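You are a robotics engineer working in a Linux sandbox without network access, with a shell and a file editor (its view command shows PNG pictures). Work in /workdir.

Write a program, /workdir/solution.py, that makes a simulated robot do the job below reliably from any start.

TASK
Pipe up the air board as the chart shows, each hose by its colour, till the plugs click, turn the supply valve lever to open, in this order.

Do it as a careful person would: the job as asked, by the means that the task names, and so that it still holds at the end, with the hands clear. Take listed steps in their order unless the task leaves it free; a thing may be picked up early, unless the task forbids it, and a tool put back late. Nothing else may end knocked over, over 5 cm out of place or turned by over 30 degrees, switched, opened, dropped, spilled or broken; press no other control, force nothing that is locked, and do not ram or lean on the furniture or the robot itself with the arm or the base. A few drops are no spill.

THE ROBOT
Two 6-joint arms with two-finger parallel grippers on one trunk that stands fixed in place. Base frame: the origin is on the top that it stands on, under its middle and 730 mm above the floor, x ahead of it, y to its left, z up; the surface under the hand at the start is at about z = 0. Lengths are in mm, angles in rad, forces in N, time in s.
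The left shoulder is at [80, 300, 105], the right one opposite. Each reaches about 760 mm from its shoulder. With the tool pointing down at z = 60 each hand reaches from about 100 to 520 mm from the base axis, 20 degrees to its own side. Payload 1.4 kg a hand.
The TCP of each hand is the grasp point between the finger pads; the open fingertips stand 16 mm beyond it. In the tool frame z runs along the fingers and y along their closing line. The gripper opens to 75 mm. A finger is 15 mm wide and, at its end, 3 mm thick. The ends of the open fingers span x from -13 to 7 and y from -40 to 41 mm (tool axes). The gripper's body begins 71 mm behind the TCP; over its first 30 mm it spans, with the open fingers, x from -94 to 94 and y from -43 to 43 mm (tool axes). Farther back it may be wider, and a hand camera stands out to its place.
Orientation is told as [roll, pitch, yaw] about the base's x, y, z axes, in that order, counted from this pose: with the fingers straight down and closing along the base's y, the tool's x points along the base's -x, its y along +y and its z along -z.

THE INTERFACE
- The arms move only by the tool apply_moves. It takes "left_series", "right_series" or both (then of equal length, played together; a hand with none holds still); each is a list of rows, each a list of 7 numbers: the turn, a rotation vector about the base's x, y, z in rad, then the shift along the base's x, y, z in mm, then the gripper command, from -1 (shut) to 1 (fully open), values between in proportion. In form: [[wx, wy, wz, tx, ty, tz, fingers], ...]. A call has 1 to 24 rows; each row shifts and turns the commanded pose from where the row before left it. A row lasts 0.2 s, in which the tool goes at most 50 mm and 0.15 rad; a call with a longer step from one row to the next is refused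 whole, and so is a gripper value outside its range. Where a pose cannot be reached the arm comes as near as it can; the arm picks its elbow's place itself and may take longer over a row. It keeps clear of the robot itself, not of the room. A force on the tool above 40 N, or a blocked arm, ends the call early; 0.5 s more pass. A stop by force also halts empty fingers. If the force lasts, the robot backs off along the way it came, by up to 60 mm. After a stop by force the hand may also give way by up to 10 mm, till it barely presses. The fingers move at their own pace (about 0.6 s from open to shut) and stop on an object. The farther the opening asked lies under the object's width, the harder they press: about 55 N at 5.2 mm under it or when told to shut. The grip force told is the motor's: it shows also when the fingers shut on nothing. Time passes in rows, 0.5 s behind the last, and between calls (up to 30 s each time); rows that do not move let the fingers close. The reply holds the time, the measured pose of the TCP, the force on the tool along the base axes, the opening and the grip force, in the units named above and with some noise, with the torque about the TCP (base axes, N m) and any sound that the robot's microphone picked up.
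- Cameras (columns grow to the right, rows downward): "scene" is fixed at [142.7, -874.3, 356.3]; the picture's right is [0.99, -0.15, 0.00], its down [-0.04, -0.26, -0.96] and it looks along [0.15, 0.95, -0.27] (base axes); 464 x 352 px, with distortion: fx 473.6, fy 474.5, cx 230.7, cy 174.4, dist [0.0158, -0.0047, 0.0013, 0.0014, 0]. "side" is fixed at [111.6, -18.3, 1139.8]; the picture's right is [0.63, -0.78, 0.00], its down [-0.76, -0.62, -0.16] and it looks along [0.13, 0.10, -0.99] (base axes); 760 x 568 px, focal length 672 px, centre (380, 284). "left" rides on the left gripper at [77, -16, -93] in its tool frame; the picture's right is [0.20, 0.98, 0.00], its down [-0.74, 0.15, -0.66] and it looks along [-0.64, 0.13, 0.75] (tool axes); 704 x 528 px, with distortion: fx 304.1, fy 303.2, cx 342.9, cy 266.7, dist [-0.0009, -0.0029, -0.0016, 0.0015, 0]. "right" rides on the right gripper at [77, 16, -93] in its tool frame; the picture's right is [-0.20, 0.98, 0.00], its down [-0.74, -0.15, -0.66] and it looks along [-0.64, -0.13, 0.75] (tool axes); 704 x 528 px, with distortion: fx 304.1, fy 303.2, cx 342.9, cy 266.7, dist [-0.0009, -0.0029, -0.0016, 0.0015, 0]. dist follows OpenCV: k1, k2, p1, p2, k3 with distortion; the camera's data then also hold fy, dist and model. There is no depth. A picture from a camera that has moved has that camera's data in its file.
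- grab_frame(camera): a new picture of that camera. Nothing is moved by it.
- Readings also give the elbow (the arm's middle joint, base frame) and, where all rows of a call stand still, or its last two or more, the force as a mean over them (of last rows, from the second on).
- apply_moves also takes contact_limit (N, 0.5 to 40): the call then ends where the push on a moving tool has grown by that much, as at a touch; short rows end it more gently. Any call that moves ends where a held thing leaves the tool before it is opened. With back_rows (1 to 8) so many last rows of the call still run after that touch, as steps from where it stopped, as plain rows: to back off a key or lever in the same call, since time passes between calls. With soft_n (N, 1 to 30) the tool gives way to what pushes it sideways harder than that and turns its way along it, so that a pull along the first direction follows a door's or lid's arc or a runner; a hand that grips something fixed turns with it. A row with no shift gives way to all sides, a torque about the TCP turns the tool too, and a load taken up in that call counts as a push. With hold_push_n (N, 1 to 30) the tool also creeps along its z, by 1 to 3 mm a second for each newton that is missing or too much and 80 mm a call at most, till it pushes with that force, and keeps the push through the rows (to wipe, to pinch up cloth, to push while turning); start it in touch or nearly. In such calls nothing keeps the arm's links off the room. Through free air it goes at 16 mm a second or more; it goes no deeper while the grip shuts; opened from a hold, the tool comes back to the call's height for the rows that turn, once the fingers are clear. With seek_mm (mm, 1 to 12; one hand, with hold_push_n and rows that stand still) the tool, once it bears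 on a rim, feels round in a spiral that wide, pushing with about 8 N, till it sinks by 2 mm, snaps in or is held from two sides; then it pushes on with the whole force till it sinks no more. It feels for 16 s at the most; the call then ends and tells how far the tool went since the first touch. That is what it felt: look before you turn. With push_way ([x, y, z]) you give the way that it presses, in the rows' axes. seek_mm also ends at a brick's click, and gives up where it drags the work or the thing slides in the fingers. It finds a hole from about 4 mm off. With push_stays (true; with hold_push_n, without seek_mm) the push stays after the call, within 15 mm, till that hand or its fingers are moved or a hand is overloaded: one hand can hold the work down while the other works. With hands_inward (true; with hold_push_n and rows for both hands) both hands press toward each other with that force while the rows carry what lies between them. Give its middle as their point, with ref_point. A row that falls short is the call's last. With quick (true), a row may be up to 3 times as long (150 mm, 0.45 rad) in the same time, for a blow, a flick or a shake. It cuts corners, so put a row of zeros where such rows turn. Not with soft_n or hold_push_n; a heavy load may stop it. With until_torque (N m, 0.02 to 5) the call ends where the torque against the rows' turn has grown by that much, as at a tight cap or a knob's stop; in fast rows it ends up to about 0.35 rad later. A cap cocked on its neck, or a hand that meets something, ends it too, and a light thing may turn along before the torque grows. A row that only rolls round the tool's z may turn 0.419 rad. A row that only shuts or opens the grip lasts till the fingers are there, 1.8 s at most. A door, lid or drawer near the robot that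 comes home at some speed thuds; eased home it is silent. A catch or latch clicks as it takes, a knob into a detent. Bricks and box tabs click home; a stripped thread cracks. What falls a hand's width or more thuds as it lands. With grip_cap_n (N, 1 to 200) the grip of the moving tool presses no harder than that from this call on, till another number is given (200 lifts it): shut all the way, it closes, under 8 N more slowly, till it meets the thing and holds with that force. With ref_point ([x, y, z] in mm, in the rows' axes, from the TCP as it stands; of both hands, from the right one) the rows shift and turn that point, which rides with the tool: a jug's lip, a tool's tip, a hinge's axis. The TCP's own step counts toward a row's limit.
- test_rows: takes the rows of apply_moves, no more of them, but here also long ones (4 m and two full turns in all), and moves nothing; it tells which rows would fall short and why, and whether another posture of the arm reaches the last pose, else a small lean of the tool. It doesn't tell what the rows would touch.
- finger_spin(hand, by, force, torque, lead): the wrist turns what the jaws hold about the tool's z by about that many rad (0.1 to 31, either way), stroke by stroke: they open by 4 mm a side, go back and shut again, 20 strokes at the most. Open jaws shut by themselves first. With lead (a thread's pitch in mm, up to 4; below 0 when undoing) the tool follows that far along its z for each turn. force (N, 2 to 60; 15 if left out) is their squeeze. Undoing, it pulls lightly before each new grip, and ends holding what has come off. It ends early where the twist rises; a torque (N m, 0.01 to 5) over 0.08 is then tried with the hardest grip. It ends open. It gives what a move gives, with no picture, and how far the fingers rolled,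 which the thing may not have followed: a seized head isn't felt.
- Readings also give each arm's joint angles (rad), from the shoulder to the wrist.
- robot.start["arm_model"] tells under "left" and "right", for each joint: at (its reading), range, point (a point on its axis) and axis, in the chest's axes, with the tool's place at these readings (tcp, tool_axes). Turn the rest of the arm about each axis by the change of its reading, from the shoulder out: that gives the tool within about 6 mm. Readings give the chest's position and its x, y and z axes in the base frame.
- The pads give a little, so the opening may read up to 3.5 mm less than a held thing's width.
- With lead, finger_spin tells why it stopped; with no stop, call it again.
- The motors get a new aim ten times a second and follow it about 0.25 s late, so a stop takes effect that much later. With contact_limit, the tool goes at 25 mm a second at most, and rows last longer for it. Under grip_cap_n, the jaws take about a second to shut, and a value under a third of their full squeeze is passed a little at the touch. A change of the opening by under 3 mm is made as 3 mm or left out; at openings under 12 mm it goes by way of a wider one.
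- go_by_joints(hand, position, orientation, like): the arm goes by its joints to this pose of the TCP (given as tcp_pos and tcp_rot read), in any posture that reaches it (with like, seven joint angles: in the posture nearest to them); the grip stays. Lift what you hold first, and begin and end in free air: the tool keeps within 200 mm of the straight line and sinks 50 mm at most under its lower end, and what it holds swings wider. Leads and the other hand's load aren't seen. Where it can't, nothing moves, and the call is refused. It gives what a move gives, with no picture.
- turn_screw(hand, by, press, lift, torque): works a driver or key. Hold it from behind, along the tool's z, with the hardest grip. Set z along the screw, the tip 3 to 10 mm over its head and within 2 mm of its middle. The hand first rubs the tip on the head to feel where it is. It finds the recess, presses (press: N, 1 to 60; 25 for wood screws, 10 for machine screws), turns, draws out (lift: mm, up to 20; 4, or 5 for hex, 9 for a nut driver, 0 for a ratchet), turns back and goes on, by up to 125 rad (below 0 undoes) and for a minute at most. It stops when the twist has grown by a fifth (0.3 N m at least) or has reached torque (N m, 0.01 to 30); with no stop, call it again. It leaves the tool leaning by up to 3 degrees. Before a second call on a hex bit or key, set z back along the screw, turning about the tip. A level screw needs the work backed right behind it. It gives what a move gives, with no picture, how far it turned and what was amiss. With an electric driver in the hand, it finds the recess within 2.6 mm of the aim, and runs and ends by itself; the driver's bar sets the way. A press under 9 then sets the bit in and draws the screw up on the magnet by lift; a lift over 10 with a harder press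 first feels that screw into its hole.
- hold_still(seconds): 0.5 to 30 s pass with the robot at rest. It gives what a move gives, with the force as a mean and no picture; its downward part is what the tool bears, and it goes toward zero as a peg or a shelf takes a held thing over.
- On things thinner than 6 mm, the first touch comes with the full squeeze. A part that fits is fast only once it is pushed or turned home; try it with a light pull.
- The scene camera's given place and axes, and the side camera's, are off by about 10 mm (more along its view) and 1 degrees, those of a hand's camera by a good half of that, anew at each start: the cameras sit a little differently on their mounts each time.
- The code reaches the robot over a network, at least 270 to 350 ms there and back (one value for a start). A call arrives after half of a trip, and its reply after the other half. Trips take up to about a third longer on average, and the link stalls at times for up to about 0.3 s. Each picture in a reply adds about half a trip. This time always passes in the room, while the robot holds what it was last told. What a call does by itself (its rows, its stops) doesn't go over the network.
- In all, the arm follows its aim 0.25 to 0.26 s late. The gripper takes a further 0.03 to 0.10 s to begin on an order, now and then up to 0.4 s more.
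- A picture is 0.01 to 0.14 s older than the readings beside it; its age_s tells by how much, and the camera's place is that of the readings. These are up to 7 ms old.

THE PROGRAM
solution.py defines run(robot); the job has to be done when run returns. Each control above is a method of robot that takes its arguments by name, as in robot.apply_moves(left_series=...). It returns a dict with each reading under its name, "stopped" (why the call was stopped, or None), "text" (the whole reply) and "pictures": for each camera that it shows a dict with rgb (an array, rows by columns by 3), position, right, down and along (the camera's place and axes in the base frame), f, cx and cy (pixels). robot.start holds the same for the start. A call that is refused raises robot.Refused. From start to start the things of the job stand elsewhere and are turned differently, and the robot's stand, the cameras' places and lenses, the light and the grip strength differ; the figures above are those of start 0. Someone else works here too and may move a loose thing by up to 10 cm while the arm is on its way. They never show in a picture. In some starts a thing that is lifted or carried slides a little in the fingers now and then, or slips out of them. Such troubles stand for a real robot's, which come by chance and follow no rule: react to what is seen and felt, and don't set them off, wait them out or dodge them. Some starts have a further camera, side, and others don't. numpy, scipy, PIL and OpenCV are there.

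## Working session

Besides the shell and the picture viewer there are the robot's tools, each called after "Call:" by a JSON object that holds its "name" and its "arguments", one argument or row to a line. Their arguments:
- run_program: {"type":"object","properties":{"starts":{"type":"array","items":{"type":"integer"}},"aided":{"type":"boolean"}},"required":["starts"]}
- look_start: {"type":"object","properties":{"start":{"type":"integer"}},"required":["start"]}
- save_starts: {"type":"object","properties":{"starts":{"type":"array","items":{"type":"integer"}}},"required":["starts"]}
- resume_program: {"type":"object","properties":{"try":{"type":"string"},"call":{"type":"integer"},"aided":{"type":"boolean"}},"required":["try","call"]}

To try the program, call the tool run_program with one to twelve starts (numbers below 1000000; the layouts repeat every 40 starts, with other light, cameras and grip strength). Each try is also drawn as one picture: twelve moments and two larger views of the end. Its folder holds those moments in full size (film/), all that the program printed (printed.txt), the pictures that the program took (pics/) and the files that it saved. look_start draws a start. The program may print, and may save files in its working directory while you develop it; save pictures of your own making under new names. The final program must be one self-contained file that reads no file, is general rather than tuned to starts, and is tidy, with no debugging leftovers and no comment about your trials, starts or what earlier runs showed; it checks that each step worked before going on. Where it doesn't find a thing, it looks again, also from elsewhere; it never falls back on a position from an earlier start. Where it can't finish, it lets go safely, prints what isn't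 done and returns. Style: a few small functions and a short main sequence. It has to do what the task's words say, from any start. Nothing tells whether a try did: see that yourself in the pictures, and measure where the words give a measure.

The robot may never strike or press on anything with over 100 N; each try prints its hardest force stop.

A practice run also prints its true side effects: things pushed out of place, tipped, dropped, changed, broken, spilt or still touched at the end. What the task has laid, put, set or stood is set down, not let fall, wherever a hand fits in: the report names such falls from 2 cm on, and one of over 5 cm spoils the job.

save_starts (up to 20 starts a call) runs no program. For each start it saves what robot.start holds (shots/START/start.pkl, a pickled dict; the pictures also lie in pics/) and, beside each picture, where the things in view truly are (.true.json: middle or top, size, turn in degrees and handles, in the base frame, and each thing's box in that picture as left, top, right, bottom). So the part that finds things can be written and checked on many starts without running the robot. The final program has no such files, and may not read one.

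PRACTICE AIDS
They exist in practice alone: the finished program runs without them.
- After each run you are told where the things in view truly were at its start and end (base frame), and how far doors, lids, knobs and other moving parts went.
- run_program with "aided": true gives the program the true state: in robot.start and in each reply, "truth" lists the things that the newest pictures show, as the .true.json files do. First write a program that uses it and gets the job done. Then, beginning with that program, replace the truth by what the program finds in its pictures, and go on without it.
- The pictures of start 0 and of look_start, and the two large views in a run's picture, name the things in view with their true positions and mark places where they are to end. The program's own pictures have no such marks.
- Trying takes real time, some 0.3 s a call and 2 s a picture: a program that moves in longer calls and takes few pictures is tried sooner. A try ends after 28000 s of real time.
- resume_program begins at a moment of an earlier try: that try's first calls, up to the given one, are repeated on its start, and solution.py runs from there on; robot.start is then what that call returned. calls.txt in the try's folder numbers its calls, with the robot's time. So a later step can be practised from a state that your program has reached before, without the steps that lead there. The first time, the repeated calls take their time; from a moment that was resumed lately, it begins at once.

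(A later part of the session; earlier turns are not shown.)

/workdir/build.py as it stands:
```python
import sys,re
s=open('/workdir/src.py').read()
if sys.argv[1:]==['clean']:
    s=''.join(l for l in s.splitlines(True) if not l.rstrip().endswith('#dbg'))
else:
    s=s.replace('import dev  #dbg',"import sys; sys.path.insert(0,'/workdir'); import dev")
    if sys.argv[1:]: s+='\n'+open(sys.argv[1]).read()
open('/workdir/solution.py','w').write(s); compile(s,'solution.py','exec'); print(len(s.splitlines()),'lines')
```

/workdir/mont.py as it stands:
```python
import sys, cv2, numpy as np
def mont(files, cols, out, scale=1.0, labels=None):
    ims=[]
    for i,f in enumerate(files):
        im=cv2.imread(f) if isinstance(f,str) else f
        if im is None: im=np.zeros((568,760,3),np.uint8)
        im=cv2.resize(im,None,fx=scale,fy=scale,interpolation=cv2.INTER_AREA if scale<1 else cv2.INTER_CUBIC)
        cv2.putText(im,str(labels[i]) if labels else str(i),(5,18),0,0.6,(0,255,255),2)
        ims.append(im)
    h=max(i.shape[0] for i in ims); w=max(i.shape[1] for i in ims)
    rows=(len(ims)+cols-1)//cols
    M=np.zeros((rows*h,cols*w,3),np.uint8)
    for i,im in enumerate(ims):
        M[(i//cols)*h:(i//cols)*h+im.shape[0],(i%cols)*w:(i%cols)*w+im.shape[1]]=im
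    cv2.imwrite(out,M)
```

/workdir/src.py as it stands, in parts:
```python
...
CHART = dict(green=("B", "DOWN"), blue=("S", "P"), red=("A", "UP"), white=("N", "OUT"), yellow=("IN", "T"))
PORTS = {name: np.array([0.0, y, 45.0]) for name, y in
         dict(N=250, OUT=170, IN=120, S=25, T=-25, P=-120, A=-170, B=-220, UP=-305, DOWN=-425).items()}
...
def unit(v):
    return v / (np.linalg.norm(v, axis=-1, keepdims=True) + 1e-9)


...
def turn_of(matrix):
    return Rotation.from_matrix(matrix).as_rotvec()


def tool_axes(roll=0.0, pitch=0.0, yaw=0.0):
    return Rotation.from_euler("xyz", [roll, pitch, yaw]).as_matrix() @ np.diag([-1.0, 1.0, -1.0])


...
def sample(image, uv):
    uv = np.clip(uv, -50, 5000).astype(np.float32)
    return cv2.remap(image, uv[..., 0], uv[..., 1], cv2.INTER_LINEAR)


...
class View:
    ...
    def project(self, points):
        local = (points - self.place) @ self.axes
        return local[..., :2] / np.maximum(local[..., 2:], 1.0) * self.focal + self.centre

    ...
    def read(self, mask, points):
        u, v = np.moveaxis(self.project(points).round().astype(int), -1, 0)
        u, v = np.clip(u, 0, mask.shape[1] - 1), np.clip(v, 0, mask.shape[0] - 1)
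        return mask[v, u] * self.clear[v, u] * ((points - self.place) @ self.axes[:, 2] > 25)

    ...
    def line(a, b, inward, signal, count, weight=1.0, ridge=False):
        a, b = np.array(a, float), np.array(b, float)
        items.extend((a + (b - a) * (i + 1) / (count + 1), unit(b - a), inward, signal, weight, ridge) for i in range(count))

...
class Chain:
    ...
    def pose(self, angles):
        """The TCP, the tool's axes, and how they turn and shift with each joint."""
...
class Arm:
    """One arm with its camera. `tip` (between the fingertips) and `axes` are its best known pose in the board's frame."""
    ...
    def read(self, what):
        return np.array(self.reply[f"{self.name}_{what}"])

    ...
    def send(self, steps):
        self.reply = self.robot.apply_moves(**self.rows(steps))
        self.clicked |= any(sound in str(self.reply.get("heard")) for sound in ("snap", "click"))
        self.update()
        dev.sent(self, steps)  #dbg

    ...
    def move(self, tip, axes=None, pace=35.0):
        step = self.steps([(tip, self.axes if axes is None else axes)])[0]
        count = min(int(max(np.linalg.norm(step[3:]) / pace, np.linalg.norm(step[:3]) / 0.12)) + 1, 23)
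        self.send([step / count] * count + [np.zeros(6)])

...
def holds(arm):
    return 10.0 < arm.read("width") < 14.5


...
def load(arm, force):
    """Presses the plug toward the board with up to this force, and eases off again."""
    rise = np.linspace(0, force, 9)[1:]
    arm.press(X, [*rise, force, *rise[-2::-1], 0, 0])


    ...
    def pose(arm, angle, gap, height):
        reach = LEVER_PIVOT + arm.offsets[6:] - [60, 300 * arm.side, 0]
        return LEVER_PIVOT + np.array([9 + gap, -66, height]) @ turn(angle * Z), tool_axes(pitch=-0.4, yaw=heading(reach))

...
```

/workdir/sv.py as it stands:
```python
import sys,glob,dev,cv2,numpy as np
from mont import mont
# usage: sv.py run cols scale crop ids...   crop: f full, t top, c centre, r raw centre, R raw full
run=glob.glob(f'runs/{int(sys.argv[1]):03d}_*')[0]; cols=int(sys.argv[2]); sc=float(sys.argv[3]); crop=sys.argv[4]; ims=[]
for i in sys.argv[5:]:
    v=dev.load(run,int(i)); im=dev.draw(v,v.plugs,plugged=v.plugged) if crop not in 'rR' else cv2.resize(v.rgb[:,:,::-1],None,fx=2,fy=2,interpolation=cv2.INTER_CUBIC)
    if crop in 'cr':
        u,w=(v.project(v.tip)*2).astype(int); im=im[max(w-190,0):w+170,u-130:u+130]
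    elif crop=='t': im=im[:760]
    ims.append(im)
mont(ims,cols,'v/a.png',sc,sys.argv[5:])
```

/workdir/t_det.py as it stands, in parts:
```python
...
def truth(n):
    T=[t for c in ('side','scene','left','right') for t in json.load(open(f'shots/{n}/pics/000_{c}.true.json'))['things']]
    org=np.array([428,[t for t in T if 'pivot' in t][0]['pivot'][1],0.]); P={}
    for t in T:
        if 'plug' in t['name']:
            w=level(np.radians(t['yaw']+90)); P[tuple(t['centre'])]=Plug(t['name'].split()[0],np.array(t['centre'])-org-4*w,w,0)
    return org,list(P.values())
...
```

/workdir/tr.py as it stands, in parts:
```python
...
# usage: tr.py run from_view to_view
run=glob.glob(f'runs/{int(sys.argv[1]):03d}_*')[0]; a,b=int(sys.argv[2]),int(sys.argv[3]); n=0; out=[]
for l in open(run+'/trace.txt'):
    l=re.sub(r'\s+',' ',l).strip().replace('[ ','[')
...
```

```bash
cd /workdir && python tr.py 15 176 191 | grep -v "^job" | sed 's/ F \[[^]]*\]//' | sed -n '3,40p' | cut -c1-170; python tr.py 15 326 334 | grep -v "^job"| sed 's/ F \[[^]]*\]//' | cut -c1-170 | tail -14
```

```text
r t 750.40 9 [-85.2 -265.1 79.4] [5.5 -14.1 -53.8] w 27.90 |v177 miss[-3.4 -1.5 -3.8] near [-89.0 -285.0 6.5] yaw -48 tilt -1 q 1.32
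r t 753.00 4 [-87.2 -277.4 40.6] [1.4 -17.8 -49.5] w 27.90 |v178 over [-88.5 -284.3 6.5] yaw -48 tilt -1 q 0.85
r t 755.20 3 [-91.6 -279.6 17.8] [0.0 -17.8 -47.5] w 27.90 |v179 UNPL over [-87.8 -284.0 6.3] yaw -48 tilt -1 q 0.64
r t 757.70 4 [-91.4 -279.0 1.7] [-0.1 -17.2 -47.7] w 27.90 |v180 UNPL down [-87.6 -284.1 6.4] yaw -49 tilt -2 q 0.71
r t 760.20 3 [-92.3 -279.4 1.5] [-0.3 -17.2 -47.8]
held [-7.7 0.0 -2.7] [-94.5 -0.0 32.7] width 11.90
r t 762.20 5 [-96.1 -281.0 17.4] [-1.7 -16.9 -47.3]
r t 764.10 5 [-94.6 -281.4 64.2] [-1.7 -16.9 -47.4]
r t 766.80 8 [-75.8 -196.6 71.4] [-7.7 -17.8 0.6] |v181 miss[-0.8 -4.3 -1.9] yaw -2 tilt 1 q 0.74 h [-6.9 -0.1 -2.9] stem [-43.4 -201.5 74.8]
r t 769.40 5 [-53.6 -180.0 43.1] [-10.7 -15.2 4.6] |v182 yaw 1 tilt -2 q 0.75 h [-6.8 -0.1 -2.9] stem [-20.6 -180.0 46.0]
r t 771.70 3 [-45.8 -177.5 40.2] [-11.9 -15.4 4.9] |v183 yaw 1 tilt -1 q 0.65 h [-6.8 -0.0 -2.9] stem [-12.6 -176.6 43.7]
r t 773.90 2 [-39.2 -176.1 39.5] [-13.0 -16.1 4.3] |v184 yaw 1 tilt -1 q 0.68 h [-6.0 0.0 -3.8] stem [-7.2 -174.7 43.8]
r t 775.90 2 [-35.3 -175.3 39.0] [-14.0 -17.0 4.2] |v185 yaw -1 tilt 0 q 0.75 h [-6.3 0.1 -3.3] stem [-2.9 -174.5 44.1]
r t 778.10 2 [-35.0 -174.3 40.6] [-14.6 -17.0 4.4] |v186 yaw -1 tilt 1 q 0.77 h [-6.6 0.0 -3.2] stem [-1.9 -173.8 45.6]
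r t 780.20 2 [-34.7 -173.8 39.9] [-15.5 -16.9 4.9] |v187 yaw -0 tilt 0 q 0.71 h [-6.6 -0.1 -3.1] stem [-1.7 -173.0 44.9]
r t 782.20 2 [-34.3 -173.3 40.4] [-15.8 -17.0 4.9] |v188 yaw -0 tilt 1 q 0.74 h [-6.3 -0.1 -3.3] stem [-1.7 -172.2 45.5]
r t 784.30 2 [-34.3 -173.0 39.8] [-16.2 -17.1 5.0] |v189 yaw -2 tilt -4 q 0.79 h [-8.2 -0.0 -2.3] stem [0.4 -173.2 42.4]
r t 786.30 2 [-35.5 -173.0 42.1] [-16.8 -17.2 5.2] |v190 yaw -0 tilt 1 q 0.73 h [-6.9 -0.1 -2.7] stem [-2.2 -171.8 47.2]
r t 788.40 2 [-35.5 -172.6 40.7] [-17.2 -17.3 5.2]
r t 790.30 5 [-32.5 -171.7 40.4] [-17.7 -16.7 5.2]
r t 794.90 18 [-23.5 -171.4 39.4] [-18.5 -18.5 6.0] |v191 yaw 1 tilt 4 q 0.70 h [-7.3 -0.0 -2.9] stem [9.9 -169.4 45.9]
r t 798.30 18 [-20.5 -178.5 38.9] [-19.2 -19.6 8.8] row 9 BLOCKED one
r t 1344.50 8 [-172.9 -373.1 137.2] [-2.5 -8.3 -0.1] w 27.90 |v328 UNPL
r t 1348.40 8 [-194.1 -614.7 135.6] [-3.3 -4.5 0.4] w 27.90 |v329 miss[3.2 1.2 1.4]
r t 1351.10 5 [-208.8 -473.1 139.2] [1.3 -8.9 0.1] w 27.90
CONNECT yellow T [-118.5 195.7 6.9] ('left', -0.3, False) None
l t 1354.30 9 [-129.5 190.4 78.6] [0.7 -15.1 47.8] w 27.90 |v330 near [-121.1 200.2 6.1] yaw 44 tilt -1 q 1.22
l t 1356.80 4 [-123.2 194.3 37.8] [0.1 -17.5 44.7] w 27.90 |v331 over [-119.7 201.6 6.6] yaw 44 tilt -2 q 0.67
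l t 1359.10 3 [-124.4 199.7 17.3] [-0.0 -17.7 44.0] w 27.90 |v332 over [-119.2 201.7 7.0] yaw 45 tilt -1 q 0.60
l t 1361.60 4 [-124.4 198.7 13.3] [0.2 -17.6 43.8] w 27.90 |v333 UNPL down [-119.7 201.5 6.8] yaw 45 tilt -2 q 0.40
l t 1364.20 3 [-122.5 193.7 4.4] [-0.6 -16.2 43.6] row 3 the force on the tool passed its limit at 40 N (the readings are from after the stop); the commanded
held [-7.8 0.0 -0.3] [-95.2 0.0 30.7] width 11.90
l t 1366.00 4 [-124.5 193.8 29.1] [-0.1 -15.6 43.6]
l t 1367.70 4 [-123.6 193.0 65.4] [-0.1 -15.7 43.5]
l t 1371.20 13 [-73.7 -18.3 68.5] [0.1 -17.7 0.8] |v334 miss[1.8 5.1 -1.6] yaw 3 tilt -3 q 0.58 h [-5.5 0.1 -0.5] stem [-39.3 -11.4 67.8]
l t 1373.80 4 [-45.3 -27.0 44.5] [0.4 -20.5 -2.2]
```

```bash
cd /workdir && python sv.py 15 3 0.42 R 175 177 181 186 330 333
```

```text
(no output)
```

View /workdir/v/a.png

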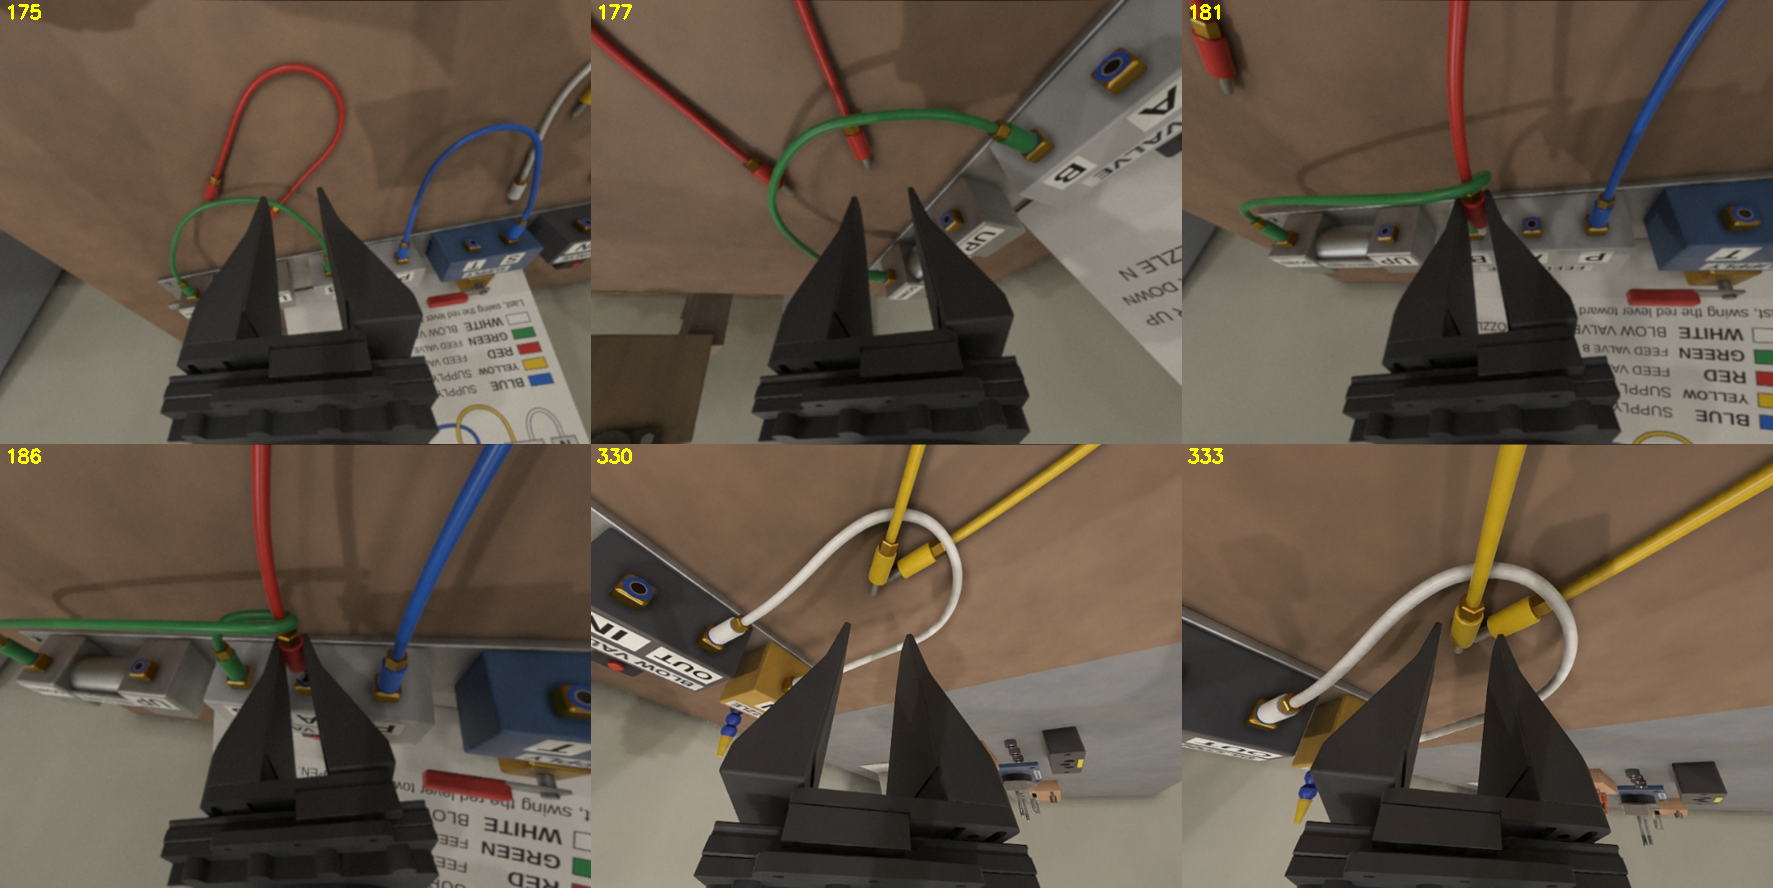

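```bash
cd /workdir && cat > lay.py <<'E'
import json,cv2,numpy as np,pickle,src,dev
from src import *
from t_det import truth
from mont import mont
COL=dict(red=(0,0,255),green=(0,200,0),blue=(255,80,0),white=(255,255,255),yellow=(0,220,255))
ims=[]
for n in range(40):
    org,P=truth(n); im=np.full((340,900,3),60,np.uint8)
    px=lambda p:(int(350-p[1]),int(15-p[0]))
    T={t['name']:t for c in ('side','scene') for t in json.load(open(f'shots/{n}/pics/000_{c}.true.json'))['things']}
    for c,(a,b) in CHART.items():
        for p in (a,b): cv2.circle(im,px(PORTS[p]),8,COL[c],-1)
        t=T.get(c+' air hose'); ends=[p for p in P if p.colour==c]
        for p in ends: cv2.line(im,px(p.centre-11*p.way),px(p.centre+20*p.way),COL[c],11)
        if t and len(ends)==2:
            C=np.array(t['corners'])-org; cv2.polylines(im,[np.array([px(q) for q in C])],True,COL[c],4 if t['top_z']>7.5 else 1)
    cv2.circle(im,px(np.array([60,300,0])-org),45,(128,128,128),-1); cv2.circle(im,px(np.array([60,-300,0])-org),45,(128,128,128),-1)
    ims.append(im)
mont(ims,4,'v/a.png',0.5)
E
python lay.py
```

```text
(no output)
```

View /workdir/v/a.png

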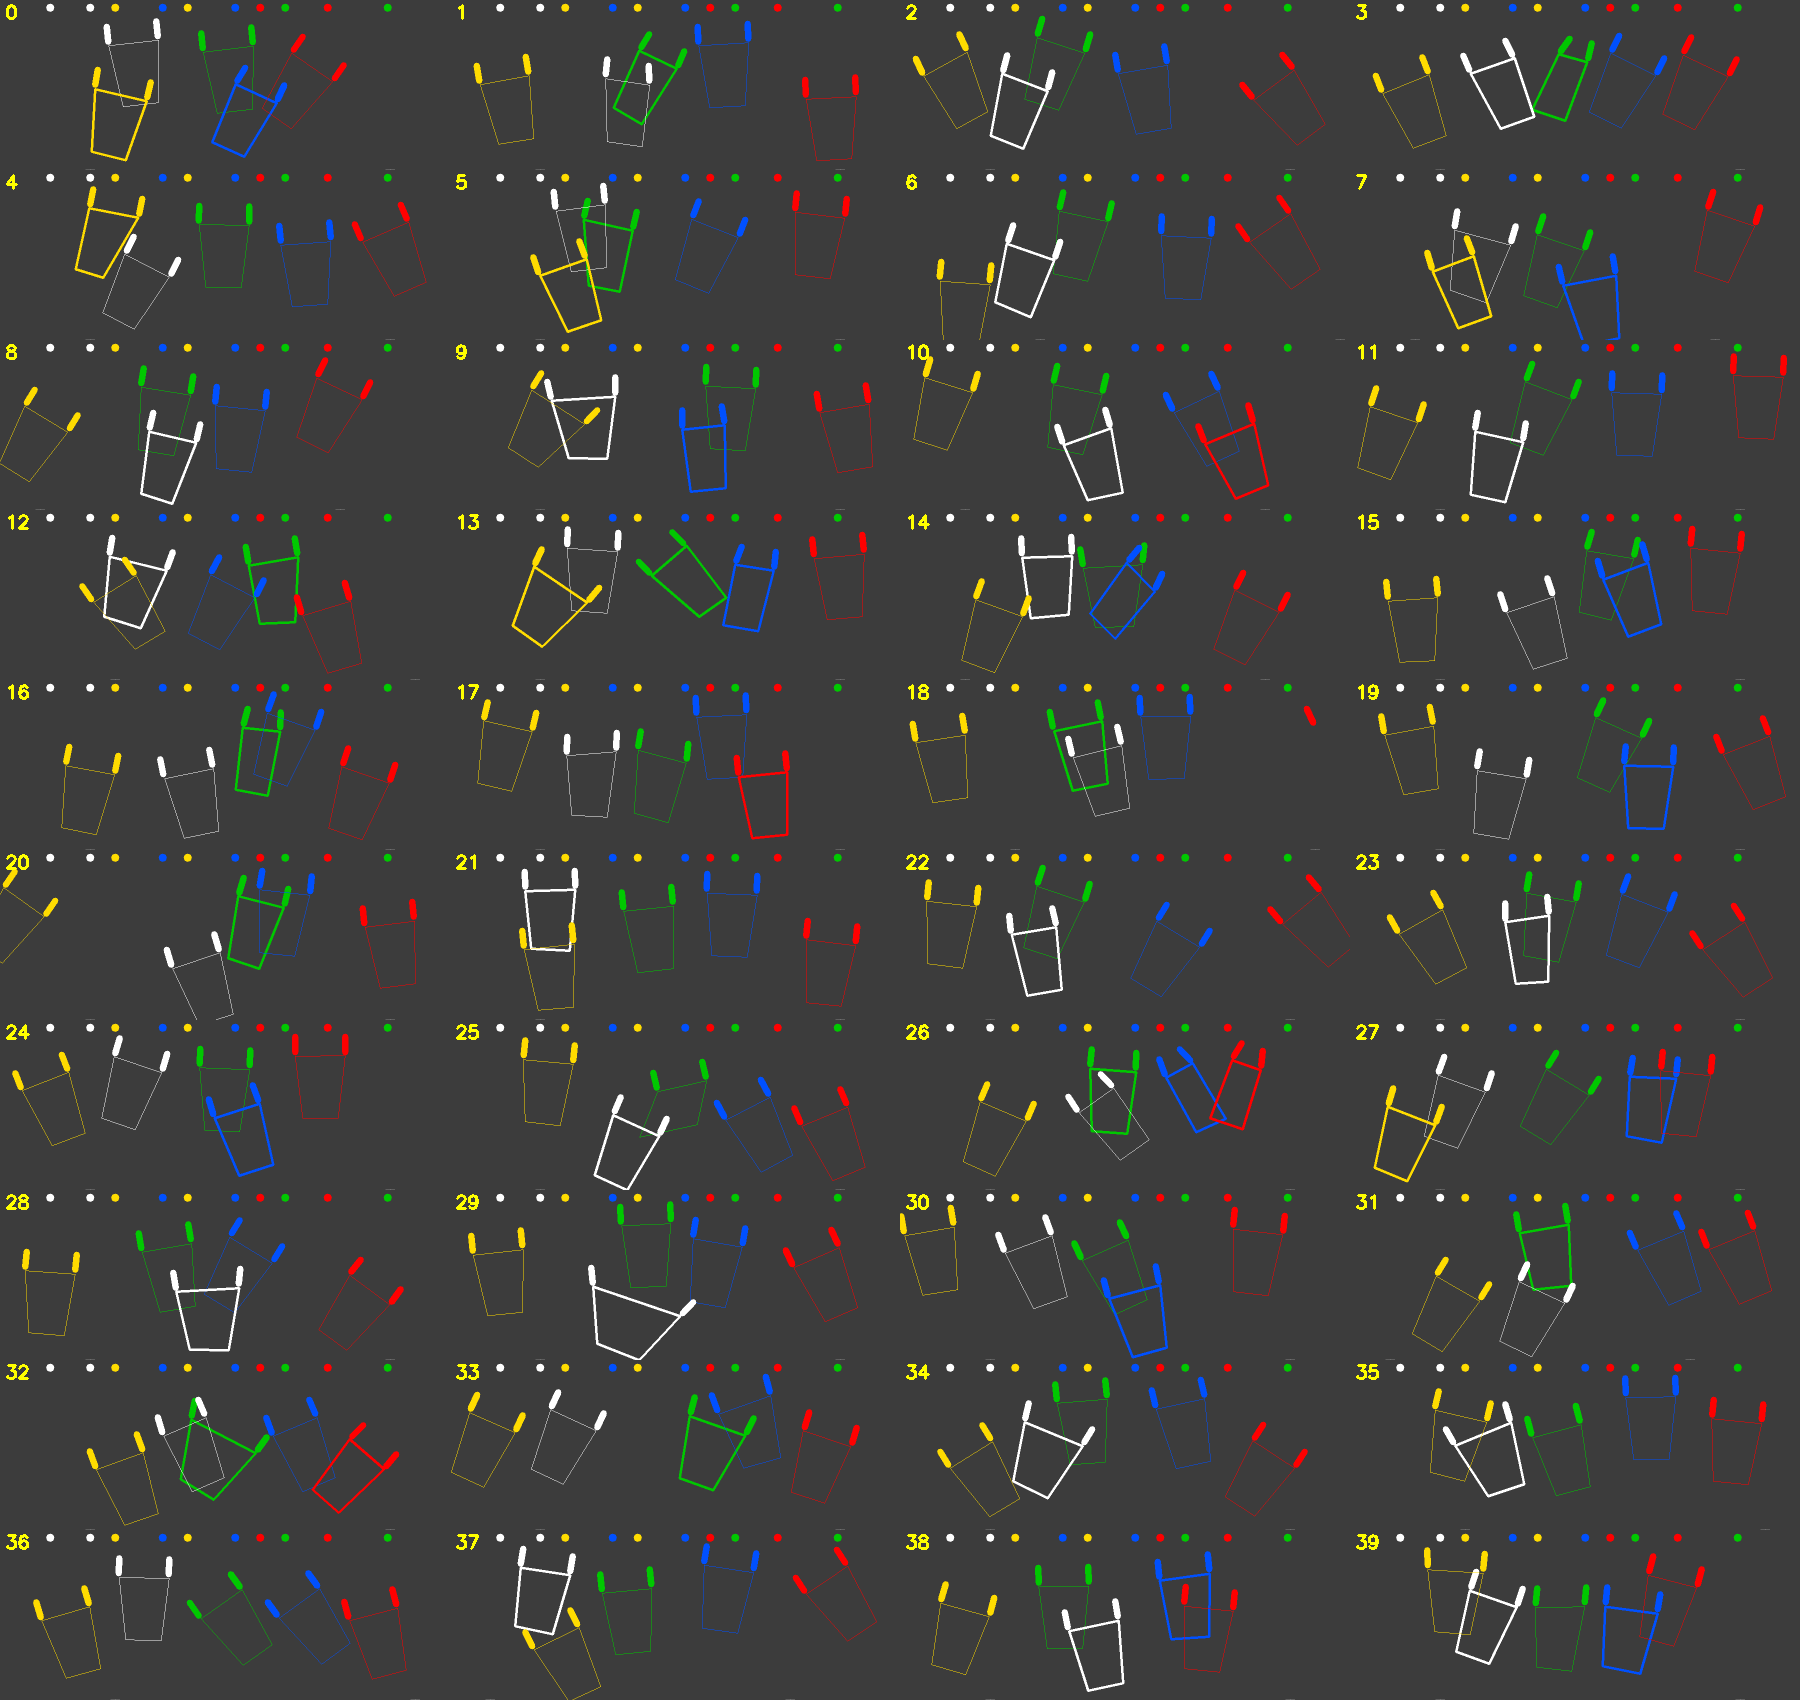

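```bash
cd /workdir && cat > x_fric.py <<'E'
def run(robot):
    import time,pickle; t0=time.time(); L=[]
    for name in ('left',):
        a=Arm(robot,name,set()); a.offsets[6:]=0; a.opening=28
        a.move(np.array([390,150,130.]),tool_axes(pitch=-0.3))
        qc=a.angles.copy(); L.append((qc.copy(),a.angles.copy(),a.read('contact_force'),a.read('torque')))
        def go(targets):
            nonlocal qc
            P=[a.chain.pose(q) for q in [qc,*targets]]
            a.send([np.r_[turn_of(b[1]@p[1].T),b[0]-p[0]] for p,b in zip(P,P[1:])]); qc=targets[-1]
            L.append((qc.copy(),a.angles.copy(),a.read('contact_force'),a.read('torque')))
        u=np.array([.004,.004,.004,.008,.008,.008])
        for s,n in ((1,7),(-1,9),(1,6)):
            for k in range(n): go([qc+s*u]*2)
        go([qc]*10)
        q0=qc.copy(); rng=np.random.default_rng(0)
        for k in range(8):
            q=q0+rng.normal(size=6)*u*1.5; go([q-5*u,q-5*u,q,q])
        for k in range(8):
            q=q0+rng.normal(size=6)*u*1.5; go([q+f*u for f in (5,5,-4,-4,3,3,-2,-2,1,0)])
    pickle.dump(L,open('L.pkl','wb')); print('real',t0%10000,time.time()%10000)
E
python build.py x_fric.py
```

```text
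851 lines
```

Call:
{"name": "run_program", "arguments": {
  "starts": [2,3,4]
}}

```text
start 2: the program crashed; ended at 47 s after 33 calls; force stops 0; side effects: none; picture: runs/016_start2/film.png
truly, at the start (base frame, mm): yellow air hose middle [244.0, 356.0, 4.0]; yellow hose plug middle [311.0, 442.0, 7.0], turned -66.0 degrees; yellow hose plug middle [360.0, 355.0, 7.0], turned -66.0 degrees; white air hose middle [203.0, 253.0, 6.0]; white hose plug middle [317.0, 270.0, 7.0], turned -105.0 degrees; white hose plug middle [283.0, 180.0, 7.0], turned -105.0 degrees; green air hose middle [278.0, 183.0, 4.0]; green hose plug middle [390.0, 200.0, 7.0], turned -108.0 degrees; green hose plug middle [359.0, 104.0, 7.0], turned -108.0 degrees; blue air hose middle [227.0, -19.0, 4.0]; blue hose plug middle [318.0, 47.0, 7.0], turned -80.0 degrees; blue hose plug middle [335.0, -51.0, 7.0], turned -80.0 degrees; red air hose middle [210.0, -315.0, 4.0]; red hose plug middle [261.0, -214.0, 7.0], turned -53.0 degrees; red hose plug middle [321.0, -294.0, 7.0], turned -53.0 degrees; supply valve lever middle [516.0, 83.0, 81.0], turned to 0.0 degrees (shut 0.0, open 90.0)
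truly, at the end (base frame, mm): yellow air hose middle [244.0, 356.0, 4.0]; yellow hose plug middle [311.0, 442.0, 7.0], turned -66.0 degrees; yellow hose plug middle [360.0, 355.0, 7.0], turned -66.0 degrees; white air hose middle [203.0, 253.0, 6.0]; white hose plug middle [317.0, 270.0, 7.0], turned -105.0 degrees; white hose plug middle [283.0, 180.0, 7.0], turned -105.0 degrees; green air hose middle [278.0, 183.0, 4.0]; green hose plug middle [390.0, 200.0, 7.0], turned -108.0 degrees; green hose plug middle [359.0, 104.0, 7.0], turned -108.0 degrees; blue air hose middle [227.0, -19.0, 4.0]; blue hose plug middle [318.0, 47.0, 7.0], turned -80.0 degrees; blue hose plug middle [335.0, -51.0, 7.0], turned -80.0 degrees; red air hose middle [210.0, -315.0, 4.0]; red hose plug middle [261.0, -214.0, 7.0], turned -53.0 degrees; red hose plug middle [321.0, -294.0, 7.0], turned -53.0 degrees; supply valve lever middle [516.0, 83.0, 81.0], turned to 0.0 degrees (shut 0.0, open 90.0)
truly, parts that move: supply valve lever turns from 0 (shut) to 90 (open) degrees: 0 at the start, 0 to 0 on the way, 0 at the end
Traceback (most recent call last):
  File "solution.py", line 850, in run
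    q=q0+rng.normal(size=6)*u*1.5; go([q+f*u for f in (5,5,-4,-4,3,3,-2,-2,1,0)])
                                   ~~^^^^^^^^^^^^^^^^^^^^^^^^^^^^^^^^^^^^^^^^^^^^
  File "solution.py", line 840, in go
    a.send([np.r_[turn_of(b[1]@p[1].T),b[0]-p[0]] for p,b in zip(P,P[1:])]); qc=targets[-1]
    ~~~~~~^^^^^^^^^^^^^^^^^^^^^^^^^^^^^^^^^^^^^^^^^^^^^^^^^^^^^^^^^^^^^^^^^
  File "solution.py", line 410, in send
    self.reply = self.robot.apply_moves(**self.rows(steps))
                 ~~~~~~~~~~~~~~~~~~~~~~^^^^^^^^^^^^^^^^^^^^
Refused: row 3 steps farther than a row can; nothing moved

start 3: the program crashed; ended at 47 s after 33 calls; force stops 0; side effects: none; picture: runs/016_start3/film.png
truly, at the start (base frame, mm): yellow air hose middle [202.0, 339.0, 4.0]; yellow hose plug middle [277.0, 423.0, 7.0], turned -68.0 degrees; yellow hose plug middle [314.0, 330.0, 7.0], turned -68.0 degrees; white air hose middle [240.0, 163.0, 6.0]; white hose plug middle [317.0, 247.0, 7.0], turned -67.0 degrees; white hose plug middle [347.0, 162.0, 7.0], turned -63.0 degrees; green air hose middle [256.0, 65.0, 6.0]; green hose plug middle [353.0, 50.0, 7.0], turned -126.0 degrees; green hose plug middle [341.0, 0.0, 7.0], turned -103.0 degrees; blue air hose middle [244.0, -51.0, 4.0]; blue hose plug middle [357.0, -51.0, 7.0], turned -117.0 degrees; blue hose plug middle [312.0, -141.0, 7.0], turned -117.0 degrees; red air hose middle [241.0, -197.0, 4.0]; red hose plug middle [354.0, -195.0, 7.0], turned -116.0 degrees; red hose plug middle [310.0, -286.0, 7.0], turned -116.0 degrees; supply valve lever middle [516.0, 83.0, 81.0], turned to 0.0 degrees (shut 0.0, open 90.0)
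truly, at the end (base frame, mm): yellow air hose middle [202.0, 339.0, 4.0]; yellow hose plug middle [277.0, 423.0, 7.0], turned -68.0 degrees; yellow hose plug middle [314.0, 330.0, 7.0], turned -68.0 degrees; white air hose middle [240.0, 163.0, 6.0]; white hose plug middle [317.0, 247.0, 7.0], turned -67.0 degrees; white hose plug middle [347.0, 162.0, 7.0], turned -63.0 degrees; green air hose middle [256.0, 65.0, 6.0]; green hose plug middle [353.0, 50.0, 7.0], turned -126.0 degrees; green hose plug middle [341.0, 0.0, 7.0], turned -103.0 degrees; blue air hose middle [244.0, -51.0, 4.0]; blue hose plug middle [357.0, -51.0, 7.0], turned -117.0 degrees; blue hose plug middle [312.0, -141.0, 7.0], turned -117.0 degrees; red air hose middle [241.0, -197.0, 4.0]; red hose plug middle [354.0, -195.0, 7.0], turned -116.0 degrees; red hose plug middle [310.0, -286.0, 7.0], turned -116.0 degrees; supply valve lever middle [516.0, 83.0, 81.0], turned to 0.0 degrees (shut 0.0, open 90.0)
truly, parts that move: supply valve lever turns from 0 (shut) to 90 (open) degrees: 0 at the start, 0 to 0 on the way, 0 at the end
Traceback (most recent call last):
  File "solution.py", line 850, in run
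    q=q0+rng.normal(size=6)*u*1.5; go([q+f*u for f in (5,5,-4,-4,3,3,-2,-2,1,0)])
                                   ~~^^^^^^^^^^^^^^^^^^^^^^^^^^^^^^^^^^^^^^^^^^^^
  File "solution.py", line 840, in go
    a.send([np.r_[turn_of(b[1]@p[1].T),b[0]-p[0]] for p,b in zip(P,P[1:])]); qc=targets[-1]
    ~~~~~~^^^^^^^^^^^^^^^^^^^^^^^^^^^^^^^^^^^^^^^^^^^^^^^^^^^^^^^^^^^^^^^^^
  File "solution.py", line 410, in send
    self.reply = self.robot.apply_moves(**self.rows(steps))
                 ~~~~~~~~~~~~~~~~~~~~~~^^^^^^^^^^^^^^^^^^^^
Refused: row 3 steps farther than a row can; nothing moved

start 4: the program crashed; ended at 46 s after 33 calls; force stops 0; side effects: none; picture: runs/016_start4/film.png
truly, at the start (base frame, mm): yellow air hose middle [284.0, 280.0, 6.0]; yellow hose plug middle [389.0, 297.0, 7.0], turned -101.0 degrees; yellow hose plug middle [370.0, 199.0, 7.0], turned -101.0 degrees; white air hose middle [183.0, 222.0, 4.0]; white hose plug middle [295.0, 220.0, 7.0], turned -117.0 degrees; white hose plug middle [249.0, 131.0, 7.0], turned -117.0 degrees; green air hose middle [255.0, 33.0, 4.0]; green hose plug middle [356.0, 82.0, 7.0], turned -91.0 degrees; green hose plug middle [355.0, -18.0, 7.0], turned -90.0 degrees; blue air hose middle [219.0, -137.0, 4.0]; blue hose plug middle [316.0, -80.0, 7.0], turned -86.0 degrees; blue hose plug middle [323.0, -180.0, 7.0], turned -86.0 degrees; red air hose middle [247.0, -322.0, 4.0]; red hose plug middle [320.0, -236.0, 7.0], turned -67.0 degrees; red hose plug middle [359.0, -328.0, 7.0], turned -67.0 degrees; supply valve lever middle [516.0, 83.0, 81.0], turned to 0.0 degrees (shut 0.0, open 90.0)
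truly, at the end (base frame, mm): yellow air hose middle [284.0, 280.0, 6.0]; yellow hose plug middle [389.0, 297.0, 7.0], turned -101.0 degrees; yellow hose plug middle [370.0, 199.0, 7.0], turned -101.0 degrees; white air hose middle [183.0, 222.0, 4.0]; white hose plug middle [295.0, 220.0, 7.0], turned -117.0 degrees; white hose plug middle [249.0, 131.0, 7.0], turned -117.0 degrees; green air hose middle [255.0, 33.0, 4.0]; green hose plug middle [356.0, 82.0, 7.0], turned -91.0 degrees; green hose plug middle [355.0, -18.0, 7.0], turned -90.0 degrees; blue air hose middle [219.0, -137.0, 4.0]; blue hose plug middle [316.0, -80.0, 7.0], turned -86.0 degrees; blue hose plug middle [323.0, -180.0, 7.0], turned -86.0 degrees; red air hose middle [247.0, -322.0, 4.0]; red hose plug middle [320.0, -236.0, 7.0], turned -67.0 degrees; red hose plug middle [359.0, -328.0, 7.0], turned -67.0 degrees; supply valve lever middle [516.0, 83.0, 81.0], turned to 0.0 degrees (shut 0.0, open 90.0)
truly, parts that move: supply valve lever turns from 0 (shut) to 90 (open) degrees: 0 at the start, 0 to 0 on the way, 0 at the end
Traceback (most recent call last):
  File "solution.py", line 850, in run
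    q=q0+rng.normal(size=6)*u*1.5; go([q+f*u for f in (5,5,-4,-4,3,3,-2,-2,1,0)])
                                   ~~^^^^^^^^^^^^^^^^^^^^^^^^^^^^^^^^^^^^^^^^^^^^
  File "solution.py", line 840, in go
    a.send([np.r_[turn_of(b[1]@p[1].T),b[0]-p[0]] for p,b in zip(P,P[1:])]); qc=targets[-1]
    ~~~~~~^^^^^^^^^^^^^^^^^^^^^^^^^^^^^^^^^^^^^^^^^^^^^^^^^^^^^^^^^^^^^^^^^
  File "solution.py", line 410, in send
    self.reply = self.robot.apply_moves(**self.rows(steps))
                 ~~~~~~~~~~~~~~~~~~~~~~^^^^^^^^^^^^^^^^^^^^
Refused: row 3 steps farther than a row can; nothing moved
```

```bash
cd /workdir; python - <<'E'
import pickle,glob,numpy as np
np.set_printoptions(precision=0,suppress=True,linewidth=200)
for r in sorted(glob.glob('runs/01[678]*')):
    L=pickle.load(open(r+'/L.pkl','rb')); qc=np.array([l[0] for l in L]); q=np.array([l[1] for l in L]); print(r)
    for j in range(6): print(j,' '.join('%3.0f'%x for x in 1000*(qc-q)[:24,j]),'| uni sd %.1f dither sd %.1f'%(1000*(qc-q)[24:32,j].std(),1000*(qc-q)[32:,j].std()))
E
```

```text
Traceback (most recent call last):
  File "<stdin>", line 4, in <module>
FileNotFoundError: [Errno 2] No such file or directory: 'runs/016_start2/L.pkl'
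```

```bash
cd /workdir && sed -i 's/(5,5,-4,-4,3,3,-2,-2,1,0)/(4,4,0,-3.2,-3.2,2.4,2.4,-1.6,-1.6,.8,0)/' x_fric.py && python build.py x_fric.py && sed -i 's/runs\/{int(sys.argv\[1\]):03d}_\*/runs\/{sys.argv[1].split("_")[0].zfill(3)}_start{(sys.argv[1]+"_*").split("_")[1]}/' tr.py sv.py && sed -i "s/f'runs\/{sys.argv\[1\].split(\"_\")\[0\].zfill(3)}_start{(sys.argv\[1\]+\"_\*\").split(\"_\")\[1\]}'/'runs\/%s_start%s'%(sys.argv[1].split('_')[0].zfill(3),(sys.argv[1]+'_*').split('_')[1])/" tr.py sv.py && grep -h "run=" tr.py sv.py | cut -c1-160
```

```text
851 lines
run=glob.glob('runs/%s_start%s'%(sys.argv[1].split('_')[0].zfill(3),(sys.argv[1]+'_*').split('_')[1]))[0]; a,b=int(sys.argv[2]),int(sys.argv[3]); n=0; out=[]
run=glob.glob('runs/%s_start%s'%(sys.argv[1].split('_')[0].zfill(3),(sys.argv[1]+'_*').split('_')[1]))[0]; cols=int(sys.argv[2]); sc=float(sys.argv[3]); crop=sy
```

Call:
{"name": "run_program", "arguments": {
  "starts": [2,3],
  "aided": true
}}

```text
start 2: the program ran to its end; ended at 71 s after 40 calls; force stops 0; side effects: none; picture: runs/017_start2/film.png
truly, at the start (base frame, mm): yellow air hose middle [244.0, 356.0, 4.0]; yellow hose plug middle [311.0, 442.0, 7.0], turned -66.0 degrees; yellow hose plug middle [360.0, 355.0, 7.0], turned -66.0 degrees; white air hose middle [203.0, 253.0, 6.0]; white hose plug middle [317.0, 270.0, 7.0], turned -105.0 degrees; white hose plug middle [283.0, 180.0, 7.0], turned -105.0 degrees; green air hose middle [278.0, 183.0, 4.0]; green hose plug middle [390.0, 200.0, 7.0], turned -108.0 degrees; green hose plug middle [359.0, 104.0, 7.0], turned -108.0 degrees; blue air hose middle [227.0, -19.0, 4.0]; blue hose plug middle [318.0, 47.0, 7.0], turned -80.0 degrees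; blue hose plug middle [335.0, -51.0, 7.0], turned -80.0 degrees; red air hose middle [210.0, -315.0, 4.0]; red hose plug middle [261.0, -214.0, 7.0], turned -53.0 degrees; red hose plug middle [321.0, -294.0, 7.0], turned -53.0 degrees; supply valve lever middle [516.0, 83.0, 81.0], turned to 0.0 degrees (shut 0.0, open 90.0)
truly, at the end (base frame, mm): yellow air hose middle [244.0, 356.0, 4.0]; yellow hose plug middle [311.0, 442.0, 7.0], turned -66.0 degrees; yellow hose plug middle [360.0, 355.0, 7.0], turned -66.0 degrees; white air hose middle [203.0, 253.0, 6.0]; white hose plug middle [317.0, 270.0, 7.0], turned -105.0 degrees; white hose plug middle [283.0, 180.0, 7.0], turned -105.0 degrees; green air hose middle [278.0, 183.0, 4.0]; green hose plug middle [390.0, 200.0, 7.0], turned -108.0 degrees; green hose plug middle [359.0, 104.0, 7.0], turned -108.0 degrees; blue air hose middle [227.0, -19.0, 4.0]; blue hose plug middle [318.0, 47.0, 7.0], turned -80.0 degrees; blue hose plug middle [335.0, -51.0, 7.0], turned -80.0 degrees; red air hose middle [210.0, -315.0, 4.0]; red hose plug middle [261.0, -214.0, 7.0], turned -53.0 degrees; red hose plug middle [321.0, -294.0, 7.0], turned -53.0 degrees; supply valve lever middle [516.0, 83.0, 81.0], turned to 0.0 degrees (shut 0.0, open 90.0)
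truly, parts that move: supply valve lever turns from 0 (shut) to 90 (open) degrees: 0 at the start, 0 to 0 on the way, 0 at the end
real 3995.0957021713257 4032.6439969539642

start 3: the program ran to its end; ended at 71 s after 40 calls; force stops 0; side effects: none; picture: runs/017_start3/film.png
truly, at the start (base frame, mm): yellow air hose middle [202.0, 339.0, 4.0]; yellow hose plug middle [277.0, 423.0, 7.0], turned -68.0 degrees; yellow hose plug middle [314.0, 330.0, 7.0], turned -68.0 degrees; white air hose middle [240.0, 163.0, 6.0]; white hose plug middle [317.0, 247.0, 7.0], turned -67.0 degrees; white hose plug middle [347.0, 162.0, 7.0], turned -63.0 degrees; green air hose middle [256.0, 65.0, 6.0]; green hose plug middle [353.0, 50.0, 7.0], turned -126.0 degrees; green hose plug middle [341.0, 0.0, 7.0], turned -103.0 degrees; blue air hose middle [244.0, -51.0, 4.0]; blue hose plug middle [357.0, -51.0, 7.0], turned -117.0 degrees; blue hose plug middle [312.0, -141.0, 7.0], turned -117.0 degrees; red air hose middle [241.0, -197.0, 4.0]; red hose plug middle [354.0, -195.0, 7.0], turned -116.0 degrees; red hose plug middle [310.0, -286.0, 7.0], turned -116.0 degrees; supply valve lever middle [516.0, 83.0, 81.0], turned to 0.0 degrees (shut 0.0, open 90.0)
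truly, at the end (base frame, mm): yellow air hose middle [202.0, 339.0, 4.0]; yellow hose plug middle [277.0, 423.0, 7.0], turned -68.0 degrees; yellow hose plug middle [314.0, 330.0, 7.0], turned -68.0 degrees; white air hose middle [240.0, 163.0, 6.0]; white hose plug middle [317.0, 247.0, 7.0], turned -67.0 degrees; white hose plug middle [347.0, 162.0, 7.0], turned -63.0 degrees; green air hose middle [256.0, 65.0, 6.0]; green hose plug middle [353.0, 50.0, 7.0], turned -126.0 degrees; green hose plug middle [341.0, 0.0, 7.0], turned -103.0 degrees; blue air hose middle [244.0, -51.0, 4.0]; blue hose plug middle [357.0, -51.0, 7.0], turned -117.0 degrees; blue hose plug middle [312.0, -141.0, 7.0], turned -117.0 degrees; red air hose middle [241.0, -197.0, 4.0]; red hose plug middle [354.0, -195.0, 7.0], turned -116.0 degrees; red hose plug middle [310.0, -286.0, 7.0], turned -116.0 degrees; supply valve lever middle [516.0, 83.0, 81.0], turned to 0.0 degrees (shut 0.0, open 90.0)
truly, parts that move: supply valve lever turns from 0 (shut) to 90 (open) degrees: 0 at the start, 0 to 0 on the way, 0 at the end
real 3994.8104288578033 4032.740709066391
```

```bash
cd /workdir; python - <<'E'
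import pickle,glob,numpy as np
np.set_printoptions(precision=0,suppress=True,linewidth=200)
for r in sorted(glob.glob('runs/017*')):
    L=pickle.load(open(r+'/L.pkl','rb')); qc=np.array([l[0] for l in L]); q=np.array([l[1] for l in L]); print(r)
    for j in range(6): print(j,' '.join('%3.0f'%x for x in 1000*(qc-q)[:24,j]),'| uni sd %.1f dither sd %.1f'%(1000*(qc-q)[24:32,j].std(),1000*(qc-q)[32:,j].std()))
E
```

```text
runs/017_start2
0   0   2   1   1   0   2  -1   1  -4  -5  -5  -9 -12  -9  -7 -10  -8  -6  -6  -2  -1  -6  -2  -2 | uni sd 2.4 dither sd 1.8
1   0   6   8  12  16  20  19  18  14  10   6   2  -2  -3   0  -4  -2   2   4   8  12  16  20  20 | uni sd 3.1 dither sd 2.2
2   0   4   8  11  11  12  12  14  10   8   4   0  -2  -3   2   2   1   7   9  13  14  12  13  13 | uni sd 4.9 dither sd 3.1
3   0   6  -2   5   6   3   4   4  -4  -6  -8  -8  -9  -8  -5 -12 -13  -6  -2   3   4   6   7   7 | uni sd 4.1 dither sd 2.1
4   0   1  -1  -2   1  -2  -2   4  -6 -12 -10 -14 -17 -16 -14 -16 -12  -6  -3   1   4  -2   1   1 | uni sd 2.0 dither sd 1.7
5   0   6  -1   1   1   0  -1   0  -8 -16 -17 -23 -22 -20 -19 -24 -16  -8  -5  -8  -7  -7  -3  -3 | uni sd 2.2 dither sd 2.7
runs/017_start3
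0   0   0  -3  -1  -2  -1   1  -2  -4  -5  -7  -9  -8  -9  -7  -8  -8  -6  -4  -3  -1  -1   0   0 | uni sd 1.0 dither sd 1.6
1   0   6   8  12  16  20  24  23  17  13  11   7   3   2  -2  -1  -1   5   7  11  15  19  23  23 | uni sd 2.9 dither sd 2.4
2   0   4   8   8   2   6   6  10   6   2  -2  -4  -4  -8   0  -4  -6  -2   2   6   4   5   5   5 | uni sd 2.5 dither sd 2.5
3   0   7   9   9  11  11  10   8   0  -3  -3  -5  -5   3  -3  -2   0  10   9   7  11  14  13  13 | uni sd 2.3 dither sd 0.9
4   0  -6  -7  -6  -7  -8  -3  -7 -14 -20 -23 -25 -25 -26 -21 -24 -23 -17 -13 -10  -5  -8  -3  -3 | uni sd 1.3 dither sd 1.4
5   0   1   2  -4  -3   0   3   4  -4 -12 -15 -14 -13 -16 -15 -16 -16  -9  -7  -4   1   3   6   6 | uni sd 2.1 dither sd 1.5
```

```bash
cd /workdir && cat > t_hand.py <<'E'
import re,dev,src,numpy as np,cv2
from src import *
dev.QUIET[0]=True
run='runs/015_start0'; holds=[]
for l in open(run+'/trace.txt'):
    m=re.match(r'\s+held \[(.*?)\] \[(.*?)\]',l)
    if m: holds.append([np.array(m[1].split(),float),unit(np.array(m[2].split(),float)),[]])
    m=re.match(r'\s+held (\d+) (\w+)',l)
    if m: holds[-1][2].append((int(m[1]),m[2]))
TINT=dict(red=(2,-1,-1),green=(-1,2,-1),blue=(-1,-0.5,1.5),yellow=(1,1,-2),white=(1,1,1))
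def profile(v,c,w,colour):
    up=v.place-c; up=unit(up-w*(up@w)); side=np.cross(w,up); s=np.arange(-30,32,.25)
    P=c+6.0*up+s[:,None,None]*w+np.linspace(-2,2,5)[None,:,None]*side
    return sample(v.image,v.project(P)).mean(1)
ims=[]
for hc,hw,vs in holds:
    rows=[]
    for n,colour in vs[:26]:
        v=dev.load(run,n); c=v.tip+v.tool@hc; w=v.tool@hw
        rows.append(np.repeat(profile(v,c,w,colour)[None],12,0))
    if rows: ims.append(cv2.resize(np.clip(np.vstack(rows)*1.3,0,255).astype(np.uint8)[:,:,::-1],None,fx=1.6,fy=1))
from mont import mont
mont(ims,4,'v/a.png')
E
python t_hand.py
```

```text
(no output)
```

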